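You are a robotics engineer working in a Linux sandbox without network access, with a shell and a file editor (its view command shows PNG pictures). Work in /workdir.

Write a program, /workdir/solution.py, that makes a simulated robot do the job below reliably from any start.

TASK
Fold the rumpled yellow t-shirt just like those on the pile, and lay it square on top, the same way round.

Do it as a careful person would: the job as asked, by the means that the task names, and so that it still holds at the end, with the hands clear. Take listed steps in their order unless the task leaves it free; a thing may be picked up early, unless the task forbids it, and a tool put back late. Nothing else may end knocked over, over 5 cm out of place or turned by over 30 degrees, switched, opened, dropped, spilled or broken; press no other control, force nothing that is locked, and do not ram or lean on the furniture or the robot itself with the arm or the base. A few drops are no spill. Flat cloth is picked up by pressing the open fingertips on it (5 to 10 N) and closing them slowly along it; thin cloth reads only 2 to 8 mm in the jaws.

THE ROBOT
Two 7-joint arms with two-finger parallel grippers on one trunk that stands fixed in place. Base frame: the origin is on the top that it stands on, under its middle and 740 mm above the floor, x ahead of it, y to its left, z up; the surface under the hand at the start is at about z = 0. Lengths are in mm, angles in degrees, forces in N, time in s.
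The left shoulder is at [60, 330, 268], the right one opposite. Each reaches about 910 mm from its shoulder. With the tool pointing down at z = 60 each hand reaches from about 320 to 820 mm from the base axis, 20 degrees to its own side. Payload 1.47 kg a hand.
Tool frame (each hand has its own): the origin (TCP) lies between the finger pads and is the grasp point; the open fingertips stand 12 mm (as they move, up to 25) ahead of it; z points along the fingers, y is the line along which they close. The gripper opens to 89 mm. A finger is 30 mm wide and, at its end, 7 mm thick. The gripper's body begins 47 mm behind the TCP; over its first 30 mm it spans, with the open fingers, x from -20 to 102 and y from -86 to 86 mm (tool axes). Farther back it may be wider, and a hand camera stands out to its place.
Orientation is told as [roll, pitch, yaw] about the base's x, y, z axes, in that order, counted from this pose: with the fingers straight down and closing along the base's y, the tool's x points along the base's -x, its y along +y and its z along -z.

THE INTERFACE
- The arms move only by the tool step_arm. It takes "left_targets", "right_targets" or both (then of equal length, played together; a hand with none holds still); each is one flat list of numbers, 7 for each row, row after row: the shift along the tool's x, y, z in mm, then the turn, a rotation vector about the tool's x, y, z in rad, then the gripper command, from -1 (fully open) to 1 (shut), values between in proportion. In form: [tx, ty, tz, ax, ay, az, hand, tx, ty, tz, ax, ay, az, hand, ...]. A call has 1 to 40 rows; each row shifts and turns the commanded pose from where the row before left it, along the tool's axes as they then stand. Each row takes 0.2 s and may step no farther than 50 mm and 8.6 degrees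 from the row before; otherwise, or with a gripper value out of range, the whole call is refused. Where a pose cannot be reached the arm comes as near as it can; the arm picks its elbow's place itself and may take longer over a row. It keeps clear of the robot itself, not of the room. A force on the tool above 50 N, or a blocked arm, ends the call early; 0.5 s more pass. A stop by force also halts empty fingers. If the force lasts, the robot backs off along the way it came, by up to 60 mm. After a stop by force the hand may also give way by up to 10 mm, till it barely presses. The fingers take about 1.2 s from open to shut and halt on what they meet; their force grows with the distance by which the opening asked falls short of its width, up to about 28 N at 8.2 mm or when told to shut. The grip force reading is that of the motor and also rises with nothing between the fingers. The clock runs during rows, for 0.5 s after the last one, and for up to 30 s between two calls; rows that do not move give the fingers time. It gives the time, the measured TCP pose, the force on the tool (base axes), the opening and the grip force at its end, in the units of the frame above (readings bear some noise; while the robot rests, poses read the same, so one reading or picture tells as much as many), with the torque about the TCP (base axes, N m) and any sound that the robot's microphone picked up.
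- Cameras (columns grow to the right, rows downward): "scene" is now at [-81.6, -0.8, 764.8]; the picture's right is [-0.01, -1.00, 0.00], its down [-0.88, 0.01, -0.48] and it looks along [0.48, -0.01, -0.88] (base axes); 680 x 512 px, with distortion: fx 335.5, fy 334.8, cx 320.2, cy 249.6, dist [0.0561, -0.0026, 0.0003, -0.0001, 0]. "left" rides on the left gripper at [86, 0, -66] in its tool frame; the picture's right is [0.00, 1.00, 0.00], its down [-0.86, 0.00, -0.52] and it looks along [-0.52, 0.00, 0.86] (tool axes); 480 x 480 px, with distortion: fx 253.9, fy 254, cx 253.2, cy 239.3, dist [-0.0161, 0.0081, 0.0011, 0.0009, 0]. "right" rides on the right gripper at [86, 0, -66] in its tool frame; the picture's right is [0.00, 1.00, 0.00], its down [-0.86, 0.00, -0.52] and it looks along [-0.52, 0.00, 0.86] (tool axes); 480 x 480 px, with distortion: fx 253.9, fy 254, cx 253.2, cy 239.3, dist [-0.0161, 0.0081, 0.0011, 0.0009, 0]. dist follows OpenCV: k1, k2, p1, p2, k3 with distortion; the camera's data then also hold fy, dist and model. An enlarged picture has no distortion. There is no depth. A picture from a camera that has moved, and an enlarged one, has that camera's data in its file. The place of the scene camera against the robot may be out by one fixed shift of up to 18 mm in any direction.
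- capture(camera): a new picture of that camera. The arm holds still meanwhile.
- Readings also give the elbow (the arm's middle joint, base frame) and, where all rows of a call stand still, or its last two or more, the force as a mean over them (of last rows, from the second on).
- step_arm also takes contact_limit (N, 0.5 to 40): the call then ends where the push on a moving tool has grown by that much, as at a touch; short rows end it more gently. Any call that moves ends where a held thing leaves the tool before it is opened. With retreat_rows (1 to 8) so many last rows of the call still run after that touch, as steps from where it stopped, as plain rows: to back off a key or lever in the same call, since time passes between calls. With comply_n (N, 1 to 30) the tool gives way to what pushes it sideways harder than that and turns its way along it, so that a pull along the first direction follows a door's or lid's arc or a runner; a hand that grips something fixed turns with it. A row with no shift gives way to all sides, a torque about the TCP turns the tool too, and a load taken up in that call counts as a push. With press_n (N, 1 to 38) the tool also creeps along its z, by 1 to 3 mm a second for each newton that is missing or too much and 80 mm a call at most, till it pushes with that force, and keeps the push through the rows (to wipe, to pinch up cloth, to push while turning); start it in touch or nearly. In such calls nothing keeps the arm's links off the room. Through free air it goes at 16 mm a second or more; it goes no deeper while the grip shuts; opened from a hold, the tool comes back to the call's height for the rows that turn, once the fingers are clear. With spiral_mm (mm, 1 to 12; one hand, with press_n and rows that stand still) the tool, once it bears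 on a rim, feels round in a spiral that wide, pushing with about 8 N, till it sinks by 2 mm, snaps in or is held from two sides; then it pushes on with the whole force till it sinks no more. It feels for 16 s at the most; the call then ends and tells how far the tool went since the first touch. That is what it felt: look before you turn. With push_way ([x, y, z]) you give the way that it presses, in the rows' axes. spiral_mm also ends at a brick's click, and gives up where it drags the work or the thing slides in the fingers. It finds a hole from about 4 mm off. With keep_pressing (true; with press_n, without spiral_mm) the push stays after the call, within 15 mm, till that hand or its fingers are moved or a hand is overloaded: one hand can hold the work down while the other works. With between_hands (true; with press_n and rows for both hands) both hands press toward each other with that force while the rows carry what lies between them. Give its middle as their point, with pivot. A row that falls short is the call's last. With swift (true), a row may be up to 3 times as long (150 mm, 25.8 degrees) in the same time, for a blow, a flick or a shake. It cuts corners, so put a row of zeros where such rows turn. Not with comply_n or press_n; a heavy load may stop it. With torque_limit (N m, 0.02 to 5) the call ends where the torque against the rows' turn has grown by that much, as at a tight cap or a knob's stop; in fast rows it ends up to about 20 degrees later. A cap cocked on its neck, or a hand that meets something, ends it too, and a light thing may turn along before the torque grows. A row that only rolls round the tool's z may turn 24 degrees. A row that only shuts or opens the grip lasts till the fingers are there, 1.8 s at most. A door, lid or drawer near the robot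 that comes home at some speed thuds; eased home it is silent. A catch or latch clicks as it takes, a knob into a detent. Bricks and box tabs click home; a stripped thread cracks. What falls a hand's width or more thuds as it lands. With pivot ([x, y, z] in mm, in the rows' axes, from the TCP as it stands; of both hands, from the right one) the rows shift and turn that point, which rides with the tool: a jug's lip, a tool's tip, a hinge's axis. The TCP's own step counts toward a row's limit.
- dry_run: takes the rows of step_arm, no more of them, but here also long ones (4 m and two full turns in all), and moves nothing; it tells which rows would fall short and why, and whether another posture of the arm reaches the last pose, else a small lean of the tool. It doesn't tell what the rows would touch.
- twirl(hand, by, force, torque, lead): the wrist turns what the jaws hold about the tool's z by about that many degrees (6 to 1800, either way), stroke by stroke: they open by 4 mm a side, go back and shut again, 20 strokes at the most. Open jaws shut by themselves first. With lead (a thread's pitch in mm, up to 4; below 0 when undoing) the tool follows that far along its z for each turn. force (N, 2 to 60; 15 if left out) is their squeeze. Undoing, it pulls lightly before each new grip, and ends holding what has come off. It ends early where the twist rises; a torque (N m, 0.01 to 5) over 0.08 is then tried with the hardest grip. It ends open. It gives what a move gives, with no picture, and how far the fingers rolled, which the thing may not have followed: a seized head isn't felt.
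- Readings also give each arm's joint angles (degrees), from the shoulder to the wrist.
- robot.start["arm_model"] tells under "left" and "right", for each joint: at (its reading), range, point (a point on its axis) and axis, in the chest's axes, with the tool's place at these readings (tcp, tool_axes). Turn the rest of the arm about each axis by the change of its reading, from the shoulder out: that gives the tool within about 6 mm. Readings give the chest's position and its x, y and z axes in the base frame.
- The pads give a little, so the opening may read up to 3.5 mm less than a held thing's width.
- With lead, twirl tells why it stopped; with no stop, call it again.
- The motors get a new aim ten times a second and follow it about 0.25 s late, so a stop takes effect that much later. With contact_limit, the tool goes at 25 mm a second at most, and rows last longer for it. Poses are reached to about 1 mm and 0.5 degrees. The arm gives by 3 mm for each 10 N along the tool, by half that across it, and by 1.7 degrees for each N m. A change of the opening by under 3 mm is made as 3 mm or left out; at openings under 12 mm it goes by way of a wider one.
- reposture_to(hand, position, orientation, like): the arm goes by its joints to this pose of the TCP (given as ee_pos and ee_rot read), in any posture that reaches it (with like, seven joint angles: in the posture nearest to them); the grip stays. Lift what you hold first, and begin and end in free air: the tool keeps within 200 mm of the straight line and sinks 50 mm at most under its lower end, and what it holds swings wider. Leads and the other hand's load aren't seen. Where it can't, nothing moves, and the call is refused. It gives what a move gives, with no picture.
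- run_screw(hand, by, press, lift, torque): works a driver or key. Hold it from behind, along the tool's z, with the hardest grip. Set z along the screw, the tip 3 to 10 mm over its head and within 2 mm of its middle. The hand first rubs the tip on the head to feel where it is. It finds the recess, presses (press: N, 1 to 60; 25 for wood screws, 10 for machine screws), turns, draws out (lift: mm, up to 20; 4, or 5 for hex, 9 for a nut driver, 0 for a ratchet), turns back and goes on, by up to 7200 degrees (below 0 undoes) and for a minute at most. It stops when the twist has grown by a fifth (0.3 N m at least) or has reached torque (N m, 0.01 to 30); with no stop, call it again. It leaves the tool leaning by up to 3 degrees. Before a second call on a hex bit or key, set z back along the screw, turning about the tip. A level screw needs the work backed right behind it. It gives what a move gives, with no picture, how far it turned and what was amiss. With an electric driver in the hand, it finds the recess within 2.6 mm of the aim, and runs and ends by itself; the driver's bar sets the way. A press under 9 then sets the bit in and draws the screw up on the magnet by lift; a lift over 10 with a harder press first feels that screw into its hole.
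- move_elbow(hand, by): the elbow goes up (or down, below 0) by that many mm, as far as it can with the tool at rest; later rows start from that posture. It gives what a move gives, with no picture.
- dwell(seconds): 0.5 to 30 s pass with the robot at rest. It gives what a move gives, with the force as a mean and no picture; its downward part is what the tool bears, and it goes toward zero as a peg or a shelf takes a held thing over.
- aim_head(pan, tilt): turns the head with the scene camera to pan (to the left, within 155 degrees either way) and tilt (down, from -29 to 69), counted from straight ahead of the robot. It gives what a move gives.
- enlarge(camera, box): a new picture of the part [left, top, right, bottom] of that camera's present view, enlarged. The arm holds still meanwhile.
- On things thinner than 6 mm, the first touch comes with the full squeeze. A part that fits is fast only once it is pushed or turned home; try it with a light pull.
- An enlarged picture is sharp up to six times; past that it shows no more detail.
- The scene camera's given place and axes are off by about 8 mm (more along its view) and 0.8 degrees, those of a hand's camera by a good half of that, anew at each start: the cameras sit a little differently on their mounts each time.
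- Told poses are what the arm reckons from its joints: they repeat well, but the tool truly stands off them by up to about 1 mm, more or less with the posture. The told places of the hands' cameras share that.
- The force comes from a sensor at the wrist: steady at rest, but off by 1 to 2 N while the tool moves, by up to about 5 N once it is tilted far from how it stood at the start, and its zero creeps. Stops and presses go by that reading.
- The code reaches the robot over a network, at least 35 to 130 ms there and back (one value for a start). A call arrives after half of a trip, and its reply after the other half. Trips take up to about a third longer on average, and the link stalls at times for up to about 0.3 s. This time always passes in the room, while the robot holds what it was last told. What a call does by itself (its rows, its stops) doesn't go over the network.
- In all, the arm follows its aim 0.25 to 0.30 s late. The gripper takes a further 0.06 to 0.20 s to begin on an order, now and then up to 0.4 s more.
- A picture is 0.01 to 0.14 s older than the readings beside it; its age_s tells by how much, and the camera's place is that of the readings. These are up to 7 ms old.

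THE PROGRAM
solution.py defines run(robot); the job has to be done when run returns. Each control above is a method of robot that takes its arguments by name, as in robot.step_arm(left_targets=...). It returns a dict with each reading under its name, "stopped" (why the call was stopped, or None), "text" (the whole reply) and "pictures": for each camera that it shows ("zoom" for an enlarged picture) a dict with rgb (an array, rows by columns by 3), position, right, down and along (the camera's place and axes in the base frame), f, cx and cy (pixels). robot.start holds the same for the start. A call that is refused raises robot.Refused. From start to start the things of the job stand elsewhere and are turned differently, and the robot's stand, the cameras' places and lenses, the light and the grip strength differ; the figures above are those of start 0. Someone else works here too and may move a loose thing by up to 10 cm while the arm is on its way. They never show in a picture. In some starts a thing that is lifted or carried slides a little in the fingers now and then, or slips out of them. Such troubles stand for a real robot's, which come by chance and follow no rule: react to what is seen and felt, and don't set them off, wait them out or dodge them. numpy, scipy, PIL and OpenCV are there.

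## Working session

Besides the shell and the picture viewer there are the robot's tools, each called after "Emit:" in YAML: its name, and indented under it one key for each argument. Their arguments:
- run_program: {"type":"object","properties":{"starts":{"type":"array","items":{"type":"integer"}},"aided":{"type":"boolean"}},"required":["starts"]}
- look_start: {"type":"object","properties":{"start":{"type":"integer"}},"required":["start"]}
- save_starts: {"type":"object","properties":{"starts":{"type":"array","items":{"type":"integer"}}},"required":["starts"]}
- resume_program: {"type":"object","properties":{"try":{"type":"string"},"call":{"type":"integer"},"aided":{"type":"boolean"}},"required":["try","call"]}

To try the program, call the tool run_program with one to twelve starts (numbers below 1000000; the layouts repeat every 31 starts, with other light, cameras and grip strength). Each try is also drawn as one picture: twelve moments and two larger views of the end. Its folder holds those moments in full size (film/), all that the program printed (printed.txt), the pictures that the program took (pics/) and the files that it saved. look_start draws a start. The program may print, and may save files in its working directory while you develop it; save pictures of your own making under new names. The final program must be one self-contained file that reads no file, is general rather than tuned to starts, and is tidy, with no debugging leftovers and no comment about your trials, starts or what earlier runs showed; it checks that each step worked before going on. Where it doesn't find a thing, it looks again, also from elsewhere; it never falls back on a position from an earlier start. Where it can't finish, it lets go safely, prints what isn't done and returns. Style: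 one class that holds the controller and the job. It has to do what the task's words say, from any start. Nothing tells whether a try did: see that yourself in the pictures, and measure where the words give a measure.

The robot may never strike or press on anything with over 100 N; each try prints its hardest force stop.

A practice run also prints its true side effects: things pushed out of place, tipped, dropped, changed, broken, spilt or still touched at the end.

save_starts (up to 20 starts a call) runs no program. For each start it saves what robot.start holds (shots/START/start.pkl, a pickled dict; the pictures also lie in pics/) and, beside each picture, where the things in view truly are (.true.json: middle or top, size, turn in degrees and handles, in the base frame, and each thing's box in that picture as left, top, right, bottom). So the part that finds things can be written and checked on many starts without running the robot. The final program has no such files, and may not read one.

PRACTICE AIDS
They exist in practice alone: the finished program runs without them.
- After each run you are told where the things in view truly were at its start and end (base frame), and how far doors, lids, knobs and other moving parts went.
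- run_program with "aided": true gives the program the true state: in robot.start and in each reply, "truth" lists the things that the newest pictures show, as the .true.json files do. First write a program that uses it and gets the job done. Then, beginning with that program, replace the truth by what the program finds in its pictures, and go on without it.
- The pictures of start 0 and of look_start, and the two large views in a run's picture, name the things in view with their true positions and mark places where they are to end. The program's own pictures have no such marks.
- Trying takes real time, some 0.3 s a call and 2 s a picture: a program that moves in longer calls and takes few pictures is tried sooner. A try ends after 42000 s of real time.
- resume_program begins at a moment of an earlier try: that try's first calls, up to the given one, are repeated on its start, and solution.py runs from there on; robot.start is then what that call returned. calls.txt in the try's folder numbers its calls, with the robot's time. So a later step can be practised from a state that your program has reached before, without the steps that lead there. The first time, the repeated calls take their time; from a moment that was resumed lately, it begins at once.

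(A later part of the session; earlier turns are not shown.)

Emit:
run_program:
  starts: [126,127,146,150,140,132,141,125,134,144,129,151]

```text
start 126: the program ran to its end; ended at 232 s after 102 calls; force stops 0; side effects: none; picture: runs/016_start126/film.png
truly, at the start (base frame, mm): daisy t-shirt middle [269.0, 144.0, 26.0], its own corners (two of the hem, then the upper outer ends) [[285.0, 133.0, 1.0], [268.0, 198.0, 1.0], [257.0, 239.0, 5.0], [312.0, 55.0, 1.0]], the middle of its top edge [301.0, 255.0, 1.0], 24% lying open; folded daisy t-shirt middle [302.0, -238.0, 52.0], turned -59.0 degrees; folded daisy t-shirt middle [303.0, -235.0, 31.0], turned -58.0 degrees; folded daisy t-shirt middle [302.0, -244.0, 10.0], turned -61.0 degrees
truly, at the end (base frame, mm): daisy t-shirt middle [287.0, -245.0, 77.0], its own corners (two of the hem, then the upper outer ends) [[285.0, -124.0, 65.0], [382.0, -254.0, 65.0], [307.0, -201.0, 70.0], [340.0, -204.0, 74.0]], the middle of its top edge [413.0, -224.0, 64.0], 31% lying open; folded daisy t-shirt middle [302.0, -238.0, 52.0], turned -59.0 degrees; folded daisy t-shirt middle [303.0, -235.0, 31.0], turned -58.0 degrees; folded daisy t-shirt middle [302.0, -244.0, 10.0], turned -61.0 degrees

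start 127: the program ran to its end; ended at 229 s after 100 calls; force stops 0; side effects: none; picture: runs/016_start127/film.png
truly, at the start (base frame, mm): daisy t-shirt middle [295.0, -15.0, 26.0], its own corners (two of the hem, then the upper outer ends) [[313.0, -21.0, 1.0], [277.0, 35.0, 1.0], [253.0, 71.0, 5.0], [364.0, -86.0, 1.0]], the middle of its top edge [290.0, 100.0, 1.0], 24% lying open; folded daisy t-shirt middle [302.0, -350.0, 52.0], turned -87.0 degrees; folded daisy t-shirt middle [309.0, -342.0, 31.0], turned -86.0 degrees; folded daisy t-shirt middle [304.0, -350.0, 10.0], turned -88.0 degrees
truly, at the end (base frame, mm): daisy t-shirt middle [288.0, -350.0, 79.0], its own corners (two of the hem, then the upper outer ends) [[377.0, -265.0, 67.0], [342.0, -422.0, 73.0], [344.0, -334.0, 78.0], [319.0, -335.0, 97.0]], the middle of its top edge [396.0, -337.0, 69.0], 28% lying open; folded daisy t-shirt middle [301.0, -350.0, 52.0], turned -87.0 degrees; folded daisy t-shirt middle [309.0, -342.0, 31.0], turned -85.0 degrees; folded daisy t-shirt middle [304.0, -350.0, 10.0], turned -88.0 degrees

start 146: the program ran to its end; ended at 264 s after 112 calls; force stops 0; side effects: kt tee is still touched; picture: runs/016_start146/film.png
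truly, at the start (base frame, mm): daisy t-shirt middle [226.0, 0.0, 26.0], its own corners (two of the hem, then the upper outer ends) [[244.0, -5.0, 1.0], [205.0, 49.0, 1.0], [179.0, 82.0, 5.0], [299.0, -67.0, 1.0]], the middle of its top edge [214.0, 114.0, 1.0], 24% lying open; folded daisy t-shirt middle [283.0, -331.0, 52.0], turned -72.0 degrees; folded daisy t-shirt middle [287.0, -325.0, 31.0], turned -70.0 degrees; folded daisy t-shirt middle [284.0, -330.0, 10.0], turned -73.0 degrees
truly, at the end (base frame, mm): daisy t-shirt middle [498.0, -153.0, 60.0], its own corners (two of the hem, then the upper outer ends) [[496.0, -317.0, 236.0], [503.0, -197.0, 25.0], [590.0, 29.0, 4.0], [501.0, -232.0, 2.0]], the middle of its top edge [479.0, -69.0, 2.0], 28% lying open; folded daisy t-shirt middle [283.0, -331.0, 52.0], turned -72.0 degrees; folded daisy t-shirt middle [287.0, -325.0, 31.0], turned -70.0 degrees; folded daisy t-shirt middle [284.0, -330.0, 10.0], turned -73.0 degrees

start 150: the program ran to its end; ended at 260 s after 113 calls; force stops 0; side effects: none; picture: runs/016_start150/film.png
truly, at the start (base frame, mm): daisy t-shirt middle [199.0, -32.0, 26.0], its own corners (two of the hem, then the upper outer ends) [[216.0, -40.0, 1.0], [184.0, 19.0, 1.0], [164.0, 56.0, 5.0], [262.0, -108.0, 1.0]], the middle of its top edge [203.0, 83.0, 1.0], 24% lying open; folded daisy t-shirt middle [293.0, -505.0, 52.0], turned -71.0 degrees; folded daisy t-shirt middle [297.0, -500.0, 31.0], turned -70.0 degrees; folded daisy t-shirt middle [294.0, -506.0, 10.0], turned -73.0 degrees
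truly, at the end (base frame, mm): daisy t-shirt middle [333.0, 0.0, 5.0], its own corners (two of the hem, then the upper outer ends) [[153.0, -185.0, 2.0], [359.0, -165.0, 1.0], [593.0, 38.0, 4.0], [148.0, 160.0, 23.0]], the middle of its top edge [376.0, 184.0, 2.0], 85% lying open; folded daisy t-shirt middle [293.0, -505.0, 52.0], turned -71.0 degrees; folded daisy t-shirt middle [297.0, -500.0, 31.0], turned -70.0 degrees; folded daisy t-shirt middle [294.0, -506.0, 10.0], turned -73.0 degrees

start 140: the program ran to its end; ended at 263 s after 110 calls; force stops 0; side effects: kt tee is still touched; picture: runs/016_start140/film.png
truly, at the start (base frame, mm): daisy t-shirt middle [266.0, -58.0, 26.0], its own corners (two of the hem, then the upper outer ends) [[285.0, -58.0, 1.0], [232.0, -17.0, 1.0], [198.0, 8.0, 5.0], [355.0, -101.0, 1.0]], the middle of its top edge [222.0, 48.0, 1.0], 24% lying open; folded daisy t-shirt middle [301.0, -444.0, 52.0], turned -94.0 degrees; folded daisy t-shirt middle [307.0, -442.0, 31.0], turned -93.0 degrees; folded daisy t-shirt middle [301.0, -450.0, 10.0], turned -96.0 degrees
truly, at the end (base frame, mm): daisy t-shirt middle [394.0, -27.0, 8.0], its own corners (two of the hem, then the upper outer ends) [[164.0, 48.0, 2.0], [166.0, -107.0, 10.0], [475.0, -180.0, 2.0], [491.0, -51.0, 1.0]], the middle of its top edge [591.0, -22.0, 2.0], 65% lying open; folded daisy t-shirt middle [307.0, -442.0, 31.0], turned -93.0 degrees; folded daisy t-shirt middle [301.0, -450.0, 10.0], turned -96.0 degrees; folded daisy t-shirt middle [301.0, -444.0, 52.0], turned -94.0 degrees

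start 132: the program ran to its end; ended at 263 s after 106 calls; force stops 0; side effects: kt tee is still touched; picture: runs/016_start132/film.png
truly, at the start (base frame, mm): daisy t-shirt middle [329.0, 126.0, 26.0], its own corners (two of the hem, then the upper outer ends) [[310.0, 126.0, 1.0], [361.0, 83.0, 1.0], [393.0, 56.0, 5.0], [243.0, 174.0, 1.0]], the middle of its top edge [367.0, 17.0, 1.0], 24% lying open; folded daisy t-shirt middle [305.0, 484.0, 52.0], turned 111.0 degrees; folded daisy t-shirt middle [302.0, 481.0, 31.0], turned 112.0 degrees
truly, at the end (base frame, mm): daisy t-shirt middle [461.0, 14.0, 410.0], its own corners (two of the hem, then the upper outer ends) [[468.0, -137.0, 189.0], [457.0, 169.0, 224.0], [467.0, 277.0, 503.0], [468.0, -254.0, 501.0]], the middle of its top edge [467.0, 16.0, 431.0], 14% lying open

start 141: the program ran to its end; ended at 264 s after 103 calls; force stops 0; side effects: kt tee is still touched; picture: runs/016_start141/film.png
truly, at the start (base frame, mm): daisy t-shirt middle [315.0, -62.0, 26.0], its own corners (two of the hem, then the upper outer ends) [[299.0, -51.0, 1.0], [318.0, -115.0, 1.0], [331.0, -155.0, 5.0], [269.0, 26.0, 1.0]], the middle of its top edge [287.0, -173.0, 1.0], 24% lying open; folded daisy t-shirt middle [391.0, 372.0, 52.0], turned 61.0 degrees; folded daisy t-shirt middle [386.0, 366.0, 31.0], turned 62.0 degrees; folded daisy t-shirt middle [394.0, 369.0, 10.0], turned 60.0 degrees
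truly, at the end (base frame, mm): daisy t-shirt middle [354.0, -31.0, 7.0], its own corners (two of the hem, then the upper outer ends) [[269.0, -288.0, 6.0], [445.0, -69.0, 8.0], [281.0, 201.0, 16.0], [512.0, -180.0, 4.0]], the middle of its top edge [475.0, 80.0, 2.0], 59% lying open; folded daisy t-shirt middle [386.0, 366.0, 31.0], turned 62.0 degrees; folded daisy t-shirt middle [391.0, 372.0, 52.0], turned 61.0 degrees; folded daisy t-shirt middle [394.0, 369.0, 10.0], turned 60.0 degrees

start 125: the program ran to its end; ended at 260 s after 112 calls; force stops 0; side effects: kt tee is still touched; picture: runs/016_start125/film.png
truly, at the start (base frame, mm): daisy t-shirt middle [190.0, -10.0, 26.0], its own corners (two of the hem, then the upper outer ends) [[208.0, -5.0, 1.0], [148.0, 23.0, 1.0], [109.0, 41.0, 5.0], [286.0, -33.0, 1.0]], the middle of its top edge [125.0, 85.0, 1.0], 23% lying open; folded daisy t-shirt middle [518.0, -266.0, 52.0], turned -22.0 degrees; folded daisy t-shirt middle [518.0, -262.0, 31.0], turned -20.0 degrees; folded daisy t-shirt middle [521.0, -268.0, 10.0], turned -23.0 degrees
truly, at the end (base frame, mm): daisy t-shirt middle [384.0, 10.0, 320.0], its own corners (two of the hem, then the upper outer ends) [[438.0, 179.0, 502.0], [340.0, -87.0, 474.0], [336.0, -105.0, 221.0], [419.0, 167.0, 175.0]], the middle of its top edge [364.0, -27.0, 129.0], 14% lying open

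start 134: the program ran to its end; ended at 203 s after 86 calls; force stops 0; side effects: none; picture: runs/016_start134/film.png
truly, at the start (base frame, mm): daisy t-shirt middle [311.0, 39.0, 26.0], its own corners (two of the hem, then the upper outer ends) [[323.0, 53.0, 1.0], [257.0, 42.0, 1.0], [216.0, 35.0, 5.0], [403.0, 73.0, 1.0]], the middle of its top edge [203.0, 80.0, 1.0], 24% lying open; folded daisy t-shirt middle [687.0, 127.0, 52.0], turned 5.0 degrees; folded daisy t-shirt middle [677.0, 134.0, 31.0], turned 6.0 degrees; folded daisy t-shirt middle [685.0, 129.0, 10.0], turned 4.0 degrees
truly, at the end (base frame, mm): daisy t-shirt middle [701.0, 118.0, 73.0], its own corners (two of the hem, then the upper outer ends) [[641.0, 209.0, 67.0], [803.0, 188.0, 13.0], [721.0, 205.0, 65.0], [711.0, 138.0, 74.0]], the middle of its top edge [680.0, 226.0, 64.0], 29% lying open

start 144: the program ran to its end; ended at 261 s after 113 calls; force stops 0; side effects: none; picture: runs/016_start144/film.png
truly, at the start (base frame, mm): daisy t-shirt middle [359.0, -90.0, 26.0], its own corners (two of the hem, then the upper outer ends) [[374.0, -101.0, 1.0], [357.0, -36.0, 1.0], [345.0, 4.0, 5.0], [403.0, -178.0, 1.0]], the middle of its top edge [389.0, 21.0, 1.0], 23% lying open; folded daisy t-shirt middle [373.0, -375.0, 52.0], turned -116.0 degrees; folded daisy t-shirt middle [378.0, -369.0, 31.0], turned -115.0 degrees; folded daisy t-shirt middle [370.0, -372.0, 10.0], turned -118.0 degrees
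truly, at the end (base frame, mm): daisy t-shirt middle [388.0, -10.0, 5.0], its own corners (two of the hem, then the upper outer ends) [[201.0, 151.0, 2.0], [193.0, -138.0, 2.0], [504.0, -172.0, 1.0], [500.0, 128.0, 1.0]], the middle of its top edge [576.0, -32.0, 2.0], 82% lying open; folded daisy t-shirt middle [373.0, -375.0, 52.0], turned -116.0 degrees; folded daisy t-shirt middle [378.0, -369.0, 31.0], turned -115.0 degrees; folded daisy t-shirt middle [370.0, -372.0, 10.0], turned -118.0 degrees

start 129: the program ran to its end; ended at 261 s after 114 calls; force stops 0; side effects: kt tee is still touched; picture: runs/016_start129/film.png
truly, at the start (base frame, mm): daisy t-shirt middle [324.0, -53.0, 26.0], its own corners (two of the hem, then the upper outer ends) [[342.0, -56.0, 1.0], [299.0, -5.0, 1.0], [272.0, 27.0, 5.0], [401.0, -114.0, 1.0]], the middle of its top edge [304.0, 61.0, 1.0], 24% lying open; folded daisy t-shirt middle [318.0, -359.0, 52.0], turned -115.0 degrees; folded daisy t-shirt middle [323.0, -354.0, 31.0], turned -114.0 degrees; folded daisy t-shirt middle [315.0, -356.0, 10.0], turned -116.0 degrees
truly, at the end (base frame, mm): daisy t-shirt middle [568.0, 98.0, 417.0], its own corners (two of the hem, then the upper outer ends) [[564.0, -176.0, 506.0], [533.0, 56.0, 345.0], [567.0, 334.0, 503.0], [574.0, -21.0, 226.0]], the middle of its top edge [577.0, 221.0, 308.0], 15% lying open

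start 151: the program ran to its end; ended at 263 s after 108 calls; force stops 0; side effects: kt tee is still touched; picture: runs/016_start151/film.png
truly, at the start (base frame, mm): daisy t-shirt middle [271.0, 116.0, 26.0], its own corners (two of the hem, then the upper outer ends) [[285.0, 104.0, 1.0], [274.0, 170.0, 1.0], [267.0, 211.0, 5.0], [305.0, 24.0, 1.0]], the middle of its top edge [313.0, 223.0, 1.0], 24% lying open; folded daisy t-shirt middle [380.0, -116.0, 52.0], turned -100.0 degrees; folded daisy t-shirt middle [386.0, -119.0, 31.0], turned -99.0 degrees; folded daisy t-shirt middle [379.0, -123.0, 10.0], turned -102.0 degrees
truly, at the end (base frame, mm): daisy t-shirt middle [476.0, -134.0, 213.0], its own corners (two of the hem, then the upper outer ends) [[475.0, -65.0, 102.0], [459.0, -180.0, 125.0], [490.0, -127.0, 135.0], [453.0, -127.0, 160.0]], the middle of its top edge [508.0, -127.0, 101.0], 11% lying open; folded daisy t-shirt middle [380.0, -116.0, 52.0], turned -100.0 degrees; folded daisy t-shirt middle [386.0, -119.0, 31.0], turned -99.0 degrees; folded daisy t-shirt middle [379.0, -123.0, 10.0], turned -102.0 degrees
```

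```bash
cd /workdir/runs; ls -d 016*; for d in 016*; do echo "== $d"; grep -v "^t=\|^     [lr] \|^zoom\|^dump\|^fingertip\|^place\|^pile\|^edge [0-9]*\.[05] \|^calib\|^take\|^ *[-0-9. e+]*\]" $d/log.txt | cut -c1-170; grep "^t=" $d/log.txt | tail -1; done
```

```text
016_start125
016_start126
016_start127
016_start129
016_start132
016_start134
016_start140
016_start141
016_start144
016_start146
016_start150
016_start151
== 016_start125
hanging 456 280.0 472.0
hanging 481 232.0 1296.0
match [ 381.  107. -168.] 229 [143.  76.]
hanging 379 266.0 304.0
match [ 373.   50. -157.] 144 [145.  -9.]
Starting over: the shirt's hem did not come free.
hanging 507 244.0 252.0
match [-5.  9. 32.] 332 [-186. -147.]
hanging 383 432.0 0.0
match [456.  57. 199.] 363 [306.  13.]
hanging 293 462.0 6500.0
hanging 285 404.0 252.0
flat [ 192. -223.   52.] 467 0.942 6100.0 [282.   0.]
hanging 301 398.0 220.0
flat [ 186. -228.   49.] 438 0.914 6584.0 [286.  -1.]
TIMEOUT
t=260.1 {'swift': True} rows=13 
== 016_start126
hanging 464 260.0 704.0
hanging 527 292.0 6180.0
match [62. 61. 43.] 461 [-158. -155.]
hanging 479 360.0 0.0
match [ 548.  151. -184.] 489 [293.  22.]
hanging 302 444.0 6892.0
hanging 280 438.0 0.0
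flat [188.  69.   1.] 524 0.995 6020.0 [263. -10.]
tuck 1 22
edge 1 [101. 105. 102. 100. 100. 100. 101. 103. 103. 103. 100. 100. 100. 102.
tuck -1 30
refused it found no way there; nothing moved
edge 1 [ 99.  99.  98.  98.  98. 100.  99.  99.  97.  97.  96.  96.  94.  96.
edge -1 [-84. -82. -81. -81. -81. -79. -80. -80. -80. -78. -79. -79. -79. -79.
strip 1.1 -23 412 [180. 177.]
dry every row is in reach
stack 104 {'left': [193.0, -234.0, 98.0, -59.0, 5.0, -18.0, 0.0], 'right': [249.0, -348.0, 94.0, -59.0, 25.0, 36.0, 0.0]}
laid [[ 21. -42.]] [(10, np.float64(1984.0)), (15, np.float64(828.0)), (20, np.float64(228.0)), (25, np.float64(0.0)), (30, np.float64(0.0))]
CHECK FAILED the shirt does not lie square on the pile
t=228.4 {'swift': True} rows=11 
== 016_start127
hanging 441 280.0 492.0
hanging 499 262.0 268.0
match [120. -26.  32.] 474 [-160. -134.]
hanging 498 350.0 0.0
match [575. 105. 178.] 798 [295.   9.]
hanging 312 440.0 5640.0
hanging 307 412.0 0.0
flat [178.   3.  -4.] 667 0.998 6328.0 [265.   3.]
tuck 1 23
edge 1 [101. 102. 104. 103. 104. 105. 104. 106. 105. 106. 105. 105. 106. 107.
tuck -1 37
edge 1 [ 95.  96.  98.  99. 100.  99. 100. 100. 101. 100.  99.  99. 100.  99.
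edge -1 [-78. -77. -76. -75. -75. -74. -73. -74. -74. -73. -74. -73. -74. -74.
strip -3.3 -25 414 [174. 173.]
dry every row is in reach
stack 112 {'left': [211.0, -299.0, 98.0, -86.0, -4.0, -18.0, 0.0], 'right': [211.0, -423.0, 94.0, -86.0, 39.0, 21.0, 0.0]}
   TEXT left hand out of reach, approached as far as the arm can: row 2 (row 2: the arm would meet the other arm; short by 8.0 mm and 2.0 degrees) | left joints allow a t
laid [[19. -9.]] [(10, np.float64(444.0)), (15, np.float64(88.0)), (20, np.float64(16.0)), (25, np.float64(0.0)), (30, np.float64(0.0))]
CHECK OK
t=223.9 {'swift': True} rows=11 
== 016_start129
hanging 460 264.0 956.0
hanging 467 232.0 280.0
hanging 487 236.0 148.0
match [529. -84. 124.] 275 [  93. -144.]
hanging 377 300.0 904.0
match [661. 259. 249.] 150 [-153. -259.]
Starting over: the shirt's hem did not come free.
hanging 473 210.0 384.0
hanging 483 194.0 312.0
match [ 534.  161. -145.] 368 [110. 101.]
hanging 339 326.0 444.0
match [ 179. -260.   52.] 110 [-173. -284.]
Starting over: the shirt's hem did not come free.
TIMEOUT
t=261.2 {'contact_limit': 3} rows=17 STOP stopped in row 14 (left hand): the force on the tool changed by as much as was asked; the 
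== 016_start132
hanging 460 304.0 0.0
hanging 499 332.0 0.0
match [ 574.   -9. -182.] 756 [306.  -9.]
hanging 311 448.0 0.0
hanging 284 446.0 5880.0
flat [623.   5. 178.] 374 0.974 6124.0 [281.  -6.]
hanging 316 446.0 6588.0
flat [620.  -1. 180.] 513 0.97 6144.0 [281.  -3.]
hanging 299 432.0 6404.0
flat [624.   5. 175.] 636 0.958 6340.0 [276.   0.]
Starting over: the shirt does not lie flat.
hanging 540 300.0 6120.0
match [ 185. -148.   40.] 591 [-143. -148.]
TIMEOUT
t=262.5 {'contact_limit': 3} rows=13 STOP stopped in row 10 (right hand): the force on the tool changed by as much as was asked; the
== 016_start134
hanging 443 276.0 0.0
hanging 512 256.0 0.0
match [ 115. -155.   37.] 491 [-153. -155.]
hanging 514 348.0 0.0
match [527. -30. 186.] 804 [300.   2.]
hanging 290 416.0 5472.0
flat [ 622. -217.  153.] 777 1.0 6176.0 [273.   0.]
tuck 1 46
edge 1 [107. 108. 109. 108. 108. 108. 108. 107. 108. 108. 107. 108. 107. 108.
tuck -1 21
edge 1 [102. 104. 105. 104. 105. 104. 102. 101. 102. 101. 102. 102. 100. 101.
edge -1 [-75. -75. -75. -75. -74. -74. -74. -72. -71. -70. -71. -72. -71. -72.
strip 153.2 -21 427 [178. 173.]
dry every row is in reach
stack 292 {'left': [747.0, 50.0, 98.0, 4.0, -27.0, -7.0, 0.0], 'right': [639.0, 18.0, 93.0, 4.0, 15.0, 41.0, 0.0]}
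laid [[  8. -31.]] [(10, np.float64(2688.0)), (15, np.float64(1780.0)), (20, np.float64(1252.0)), (25, np.float64(680.0)), (30, np.float64(340.0))]
CHECK FAILED cloth sticks out of the pile
t=203.3 {'swift': True} rows=11 
== 016_start140
hanging 449 264.0 1144.0
hanging 488 196.0 980.0
match [149. 180. -67.] 220 [-191.  180.]
hanging 356 422.0 3500.0
match [281. -57.  13.] 260 [311.  57.]
Starting over: the shirt's hem did not come free.
hanging 516 310.0 6648.0
match [ 132. -104.   37.] 588 [-148. -128.]
hanging 521 328.0 276.0
match [ 544.   76. -179.] 615 [264.  52.]
hanging 295 448.0 6156.0
hanging 276 442.0 84.0
flat [169.   3.  -3.] 775 0.99 6048.0 [269.  -1.]
tuck 1 25
edge 1 [107. 108. 107. 106. 105. 105. 104. 103. 102. 103. 102. 101. 103. 104.
tuck -1 73
TIMEOUT
t=262.9 {'press_n': 7} rows=9 
== 016_start141
hanging 459 292.0 0.0
hanging 499 316.0 0.0
match [ 588.  -46. -179.] 761 [308.   2.]
hanging 311 446.0 0.0
hanging 290 398.0 868.0
hanging 307 372.0 0.0
hanging 316 410.0 5060.0
flat [639.  12. 172.] 362 0.97 5404.0 [251.  -1.]
Starting over: the shirt does not lie flat.
hanging 543 290.0 5120.0
match [ 128. -203.   36.] 589 [-152. -131.]
TIMEOUT
t=264.2 {'press_n': 7} rows=9 
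== 016_start144
hanging 466 254.0 0.0
hanging 497 272.0 3324.0
match [263. -87.  50.] 451 [-149. -171.]
hanging 427 378.0 0.0
match [ 556.   12. -183.] 272 [300.  29.]
Starting over: the shirt's hem did not come free.
hanging 492 324.0 0.0
match [545.  -2. 168.] 693 [298. -23.]
hanging 310 454.0 4900.0
hanging 298 418.0 0.0
flat [202.  21.  -4.] 355 0.981 5424.0 [252.   4.]
hanging 290 410.0 0.0
flat [162.  -3.  -3.] 341 0.908 6396.0 [281.   4.]
hanging 299 390.0 0.0
flat [170.   9.  -6.] 363 0.949 6416.0 [271.   7.]
Starting over: the shirt does not lie flat.
TIMEOUT
t=261.0 {'swift': True} rows=6 
== 016_start146
hanging 439 280.0 1236.0
hanging 445 264.0 588.0
hanging 478 248.0 536.0
match [324. -82. 111.] 369 [ 110. -161.]
hanging 410 318.0 3452.0
match [315.  -0. -11.] 430 [253.   0.]
hanging 338 462.0 156.0
flat [201.  -7.  -8.] 243 0.808 0.0 
hanging 341 420.0 0.0
flat [204.  -4.  -8.] 138 0.81 0.0 
hanging 342 414.0 0.0
flat [200.   8.  -8.] 134 0.853 0.0 
hanging 341 418.0 212.0
flat [203.  -1.  -7.] 173 0.845 0.0 
Starting over: the shirt does not lie flat.
TIMEOUT
t=263.6  rows=14 
== 016_start150
hanging 454 244.0 860.0
hanging 464 224.0 0.0
hanging 486 236.0 0.0
match [ 371. -157.  129.] 257 [ 103. -157.]
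hanging 400 330.0 0.0
match [473.  34. 192.] 391 [229.  34.]
hanging 359 480.0 0.0
flat [138.  13.  -8.] 103 0.861 4.0 [211.  68.]
hanging 357 450.0 0.0
flat [178. -15.  -6.] 232 0.822 0.0 
hanging 357 442.0 0.0
flat [181. -32.  -8.] 114 0.835 0.0 
hanging 354 412.0 0.0
flat [178. -35.  -7.] 133 0.804 0.0 
Starting over: the shirt does not lie flat.
TIMEOUT
t=260.2 {'swift': True} rows=6 
== 016_start151
hanging 436 288.0 204.0
hanging 520 236.0 124.0
match [ 306.  528. -119.] 103 [ 26. 212.]
hanging 419 356.0 0.0
match [330.  98. 104.] 803 [ 122. -190.]
Starting over: the shirt's hem did not come free.
hanging 525 270.0 0.0
match [129. 483. -46.] 481 [-141.  136.]
hanging 532 358.0 3884.0
match [288. 275.   7.] 601 [292.   1.]
hanging 305 432.0 0.0
flat [197. 171.  -2.] 645 0.999 6368.0 [264.   2.]
tuck 1 267
edge 1 [107. 107. 106. 104. 103.  99.  98.  96.  95.  93.  92.  92.  91.  90.
tuck -1 22
edge 1 [99. 97. 96. 94. 93. 91. 92. 92. 91. 90. 90. 88. 89. 88. 86. 85. 85. 82.
edge -1 [-70. -72. -75. -79. -80. -82. -83. -85. -86. -88. -89. -91. -92. -94.
strip -4.9 -33 407 [170. 184.]
dry every row is in reach
stack 75 {'left': [284.0, -36.0, 93.0, 79.0, 36.0, -25.0, 0.0], 'right': [268.0, -152.0, 97.0, 79.0, 28.0, 13.0, 0.0]}
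TIMEOUT
t=263.4  rows=20 
```

```bash
cd /workdir; cat dev/mont.py dev/pics.py dev/ld.py dev/show.py; ls runs/016_start127 runs/016_start127/pics runs/016_start127/film | head -120
```

```text
import sys,glob,cv2,numpy as np,os
def mont(files,cols,w,out='/tmp/a.png'):
    ims=[]
    for f in files:
        im=cv2.imread(f) if isinstance(f,str) else f
        h=int(w*0.755); s=min(w/im.shape[1],h/im.shape[0])
        r=cv2.resize(im,None,fx=s,fy=s,interpolation=cv2.INTER_AREA)
        c=np.zeros((h,w,3),'uint8');c[:r.shape[0],:r.shape[1]]=r[:h,:w]
        if isinstance(f,str):
            p=f.split('/');cv2.putText(c,[x for x in p if 'start' in x][0][4:]+' '+p[-1][:-4],(3,14),0,0.5,(255,255,0),1)
        ims.append(c)
    while len(ims)%cols: ims.append(ims[0]*0)
    cv2.imwrite(out,np.vstack([np.hstack(ims[i:i+cols]) for i in range(0,len(ims),cols)]))
if __name__=='__main__':
    mont(sys.argv[3:],int(sys.argv[1]),int(sys.argv[2]))
import sys,glob
sys.path.insert(0,'/workdir/dev')
from mont import mont
# usage: pics.py RUN starts(comma) slice cols width
run,st,sl,cols,w=sys.argv[1:6]
F=[]
for s in st.split(','):
    f=sorted(glob.glob(f'/workdir/runs/{run}_start{s}/pics/*zoom.png'))
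    F+=eval('f['+sl+']') if ':' in sl else [f[i] for i in eval('['+sl+']') if -len(f)<=i<len(f)]
mont(F,int(cols),int(w))
import pickle,numpy as np,cv2,sys
sys.path.insert(0,'/workdir/dev')
from core import *
class R: pass
def load(f,cls=ShirtFolder):
    d=pickle.load(open(f,'rb')); r=R(); r.start=dict(d['reading'],pictures={'scene':d['scene']})
    s=cls(r); s.camera_error=d['err']; s.wood=d['wood']; s.pile=d['pile']; s.pose=d['pose']; s.table=d['table'].astype(float)
    return s,d
def top(s,pic,c,half=300,z=4,k=1.5,ang=0):
    u,v=np.meshgrid(np.arange(half,-half,-1/k),np.arange(half,-half,-1/k),indexing='ij')
    P=placed(np.stack([u,v],-1),np.array(c,float),ang); im=np.ascontiguousarray(s.resample(pic,at_height(P,z))[...,::-1])
    def px(p):
        q=np.asarray(p,float)[...,:2]-c; return np.round(np.stack([half-q@unit(ang+90),half-q@unit(ang)],-1)*k).astype(int)
    return im,px
"""show.py RUNDIR cols width [slice]: montage of the pictures that are not plain scene captures"""
import sys,glob;sys.path.insert(0,'/workdir/dev')
from mont import mont
F=[f for f in sorted(glob.glob(f'/workdir/runs/{sys.argv[1]}/pics/*.png')) if 'scene' not in f and '000_' not in f]
mont(eval('F['+(sys.argv[4] if len(sys.argv)>4 else ':')+']'),int(sys.argv[2]),int(sys.argv[3]))
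runs/016_start127:
L02.pkl
L03.pkl
L04.pkl
L05.pkl
L06.pkl
L07.pkl
L08.pkl
L09.pkl
L10.pkl
P01.pkl
P11.pkl
P12.pkl
calls.txt
film
film.png
log.txt
pics
printed.txt
solution.py

runs/016_start127/film:
00_0s.png
01_14s.png
02_20s.png
03_35s.png
04_55s.png
05_79s.png
06_91s.png
07_115s.png
08_141s.png
09_172s.png
10_204s.png
11_229s.png

runs/016_start127/pics:
000_left.json
000_left.png
000_right.json
000_right.png
000_scene.json
000_scene.png
005_scene.json
005_scene.png
007_zoom.json
007_zoom.png
009_zoom.json
009_zoom.png
012_zoom.json
012_zoom.png
014_scene.json
014_scene.png
015_scene.json
015_scene.png
016_zoom.json
016_zoom.png
017_scene.json
017_scene.png
018_scene.json
018_scene.png
019_zoom.json
019_zoom.png
026_zoom.json
026_zoom.png
033_zoom.json
033_zoom.png
039_zoom.json
039_zoom.png
046_zoom.json
046_zoom.png
049_zoom.json
049_zoom.png
057_zoom.json
057_zoom.png
062_scene.json
062_scene.png
063_zoom.json
063_zoom.png
069_zoom.json
069_zoom.png
075_scene.json
075_scene.png
076_zoom.json
076_zoom.png
082_zoom.json
082_zoom.png
087_scene.json
087_scene.png
088_zoom.json
088_zoom.png
096_zoom.json
096_zoom.png
106_zoom.json
106_zoom.png
107_scene.json
107_scene.png
108_zoom.json
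108_zoom.png
114_zoom.json
114_zoom.png
122_zoom.json
122_zoom.png
```

View /workdir/runs/016_start127/film.png

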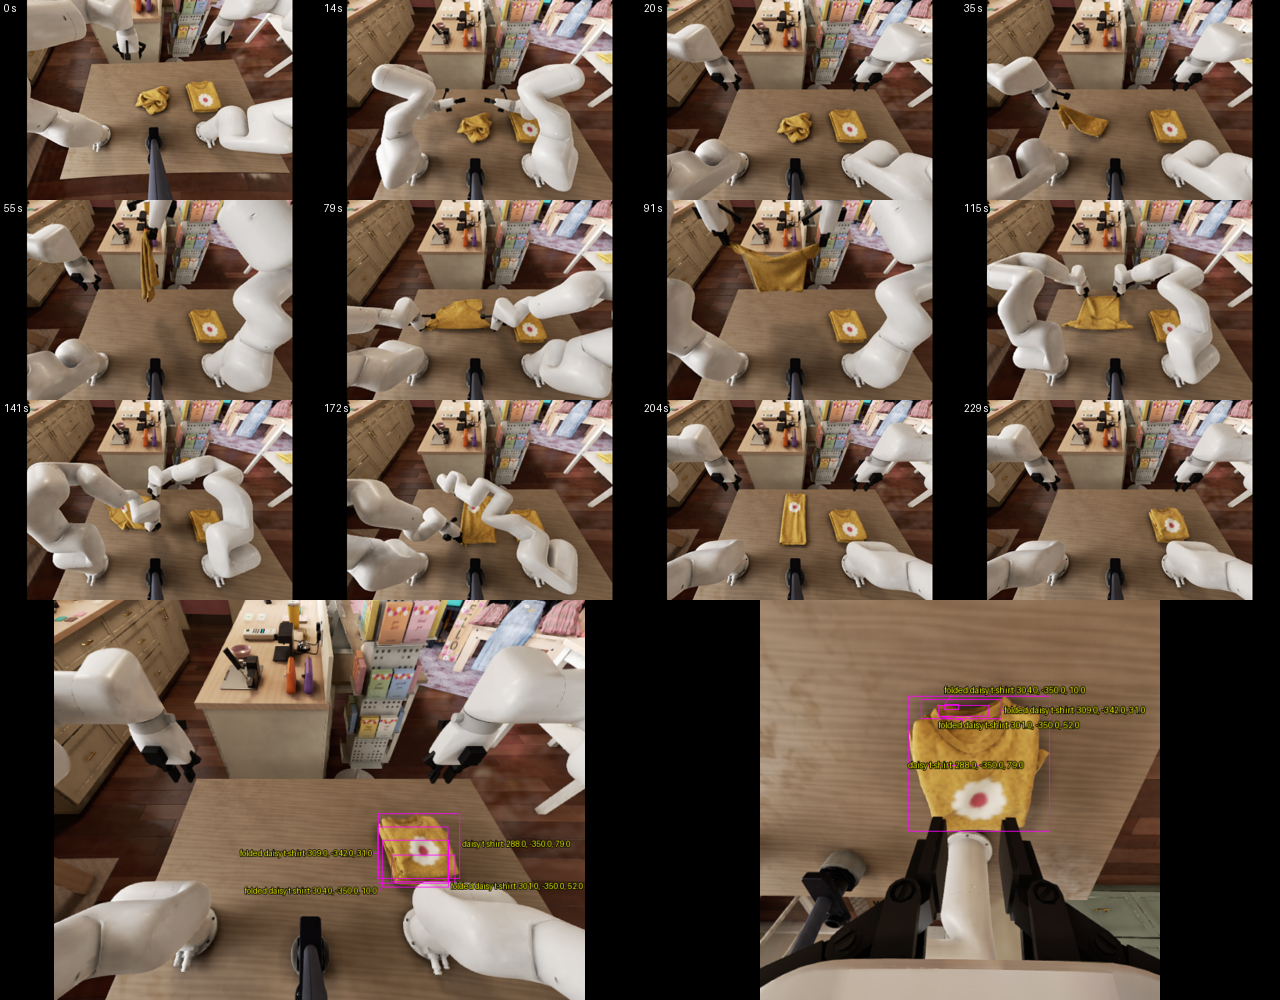

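```bash
cd /workdir/dev; python3 pics.py 016 126,127,134,151 -5: 5 400; cp /tmp/a.png /tmp/b.png; python3 pics.py 016 126,127,134 -1, 3 660
```

```text
(no output)
```

View /tmp/b.png

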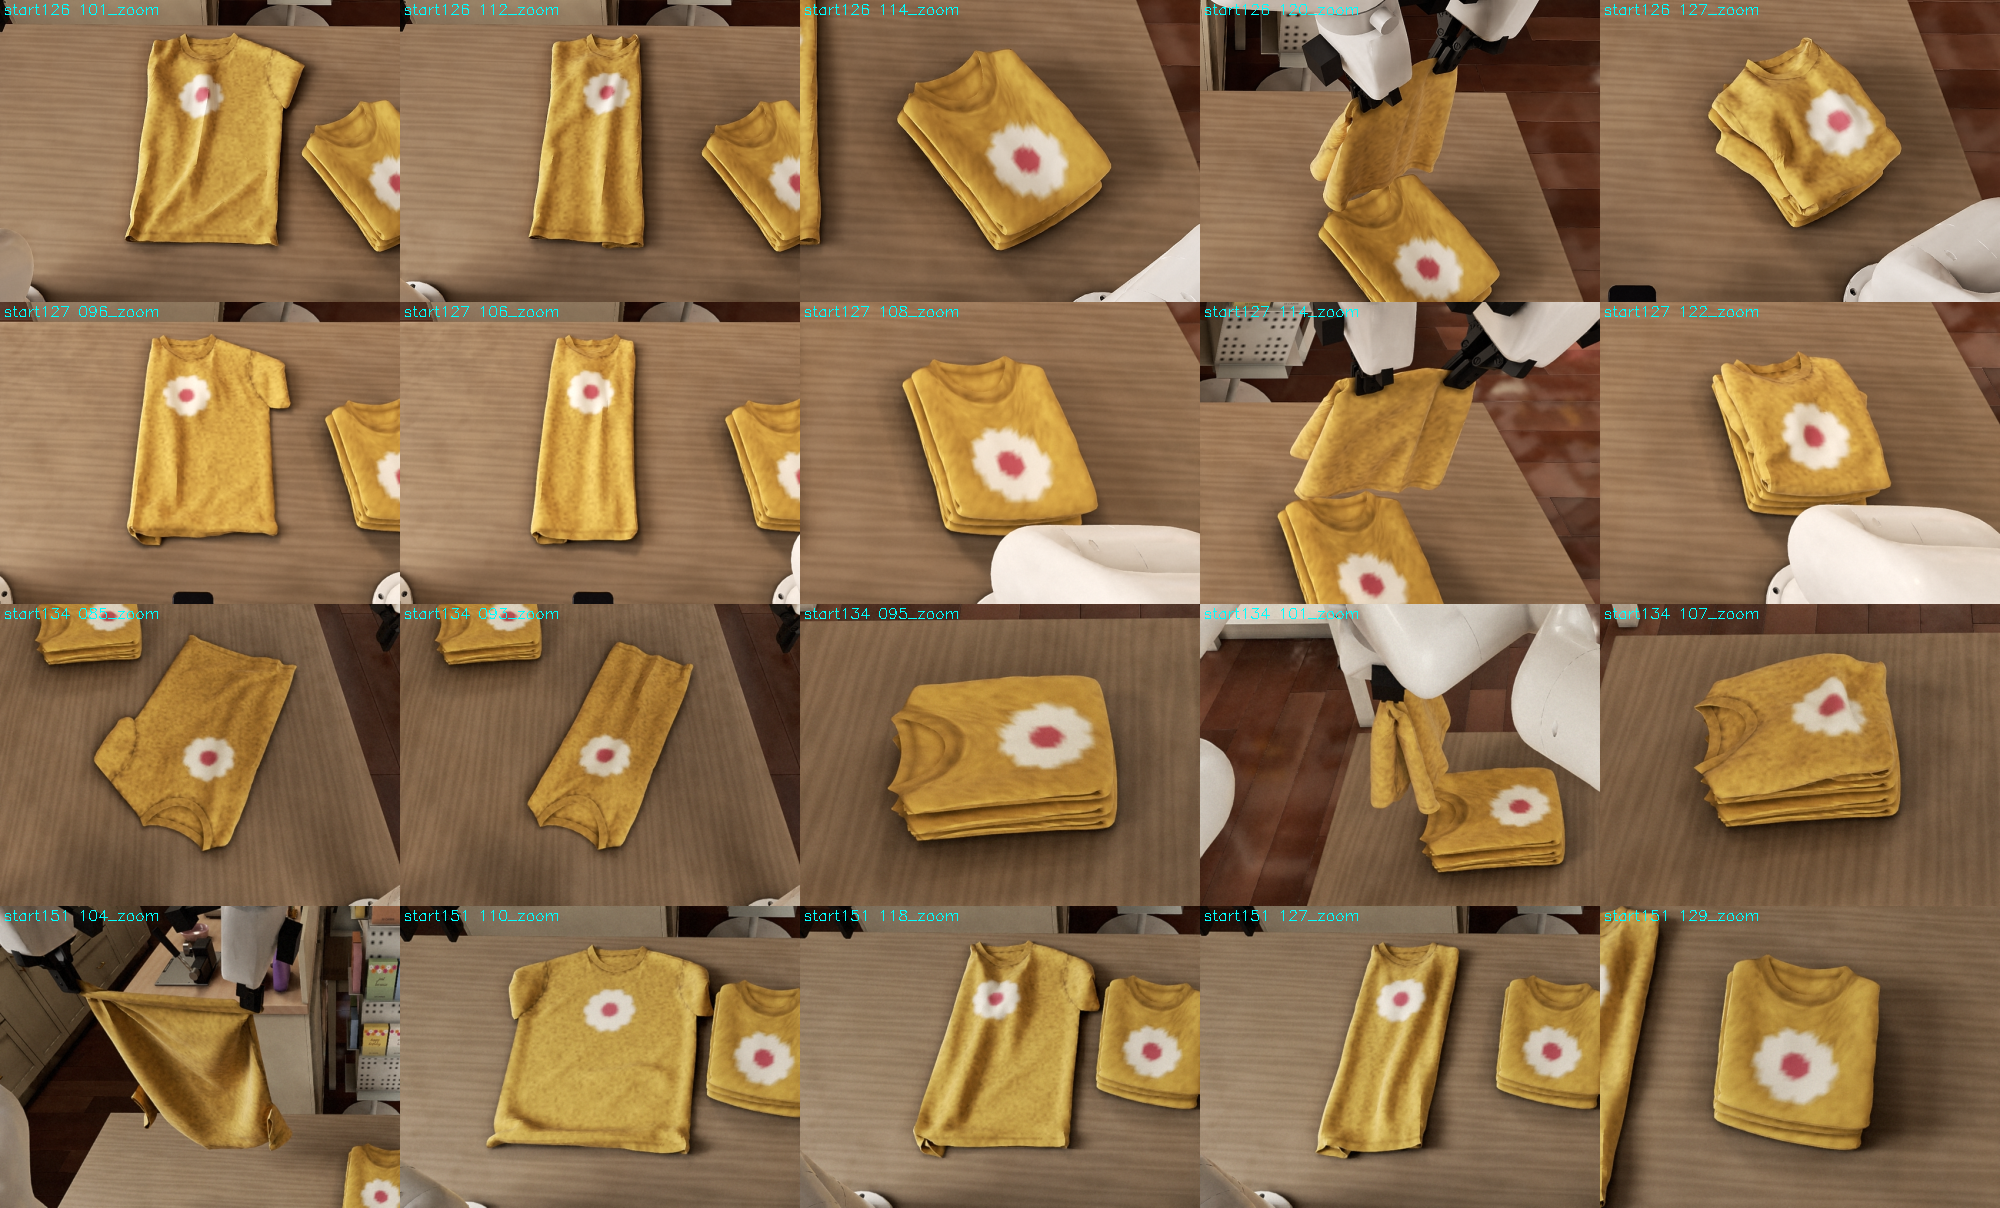

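View /tmp/a.png

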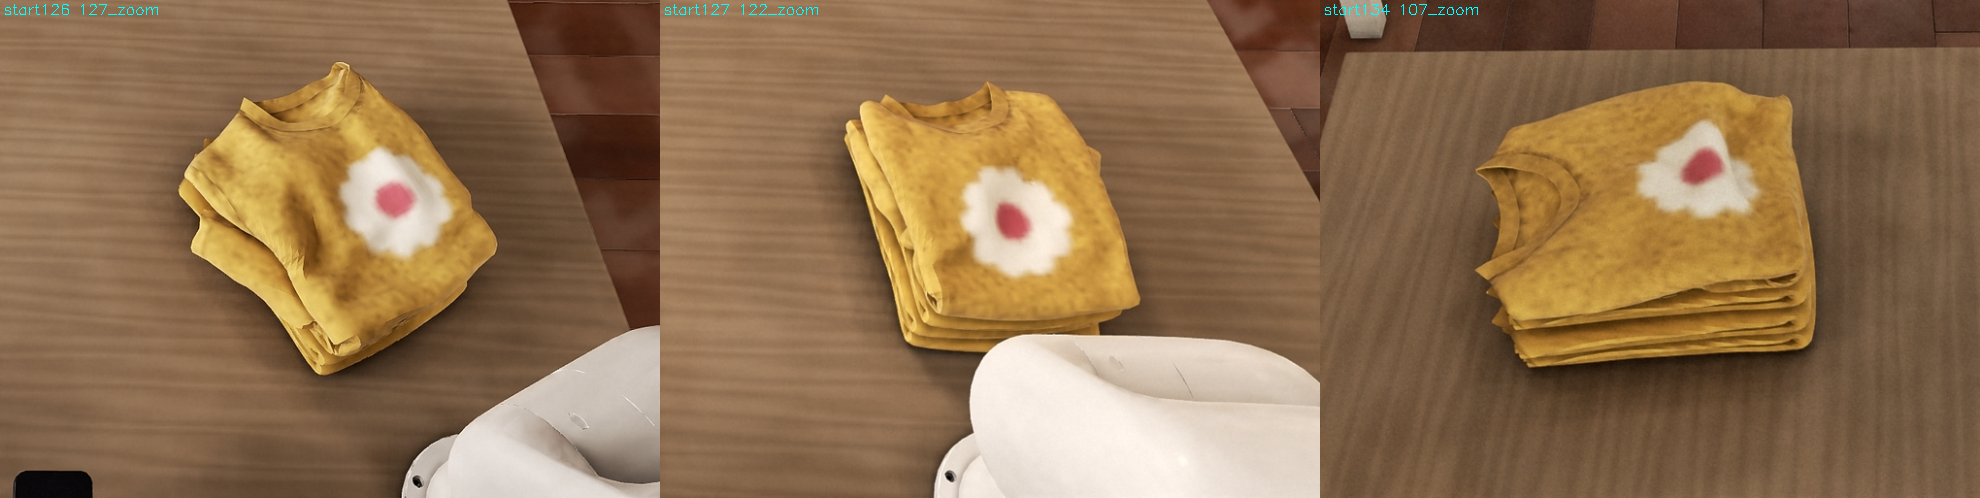

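```bash
cd /workdir/dev; python3 pics.py 016 129 4:24 7 285; cp /tmp/a.png /tmp/b.png; python3 pics.py 016 146,150 4:18 7 285
```

```text
(no output)
```

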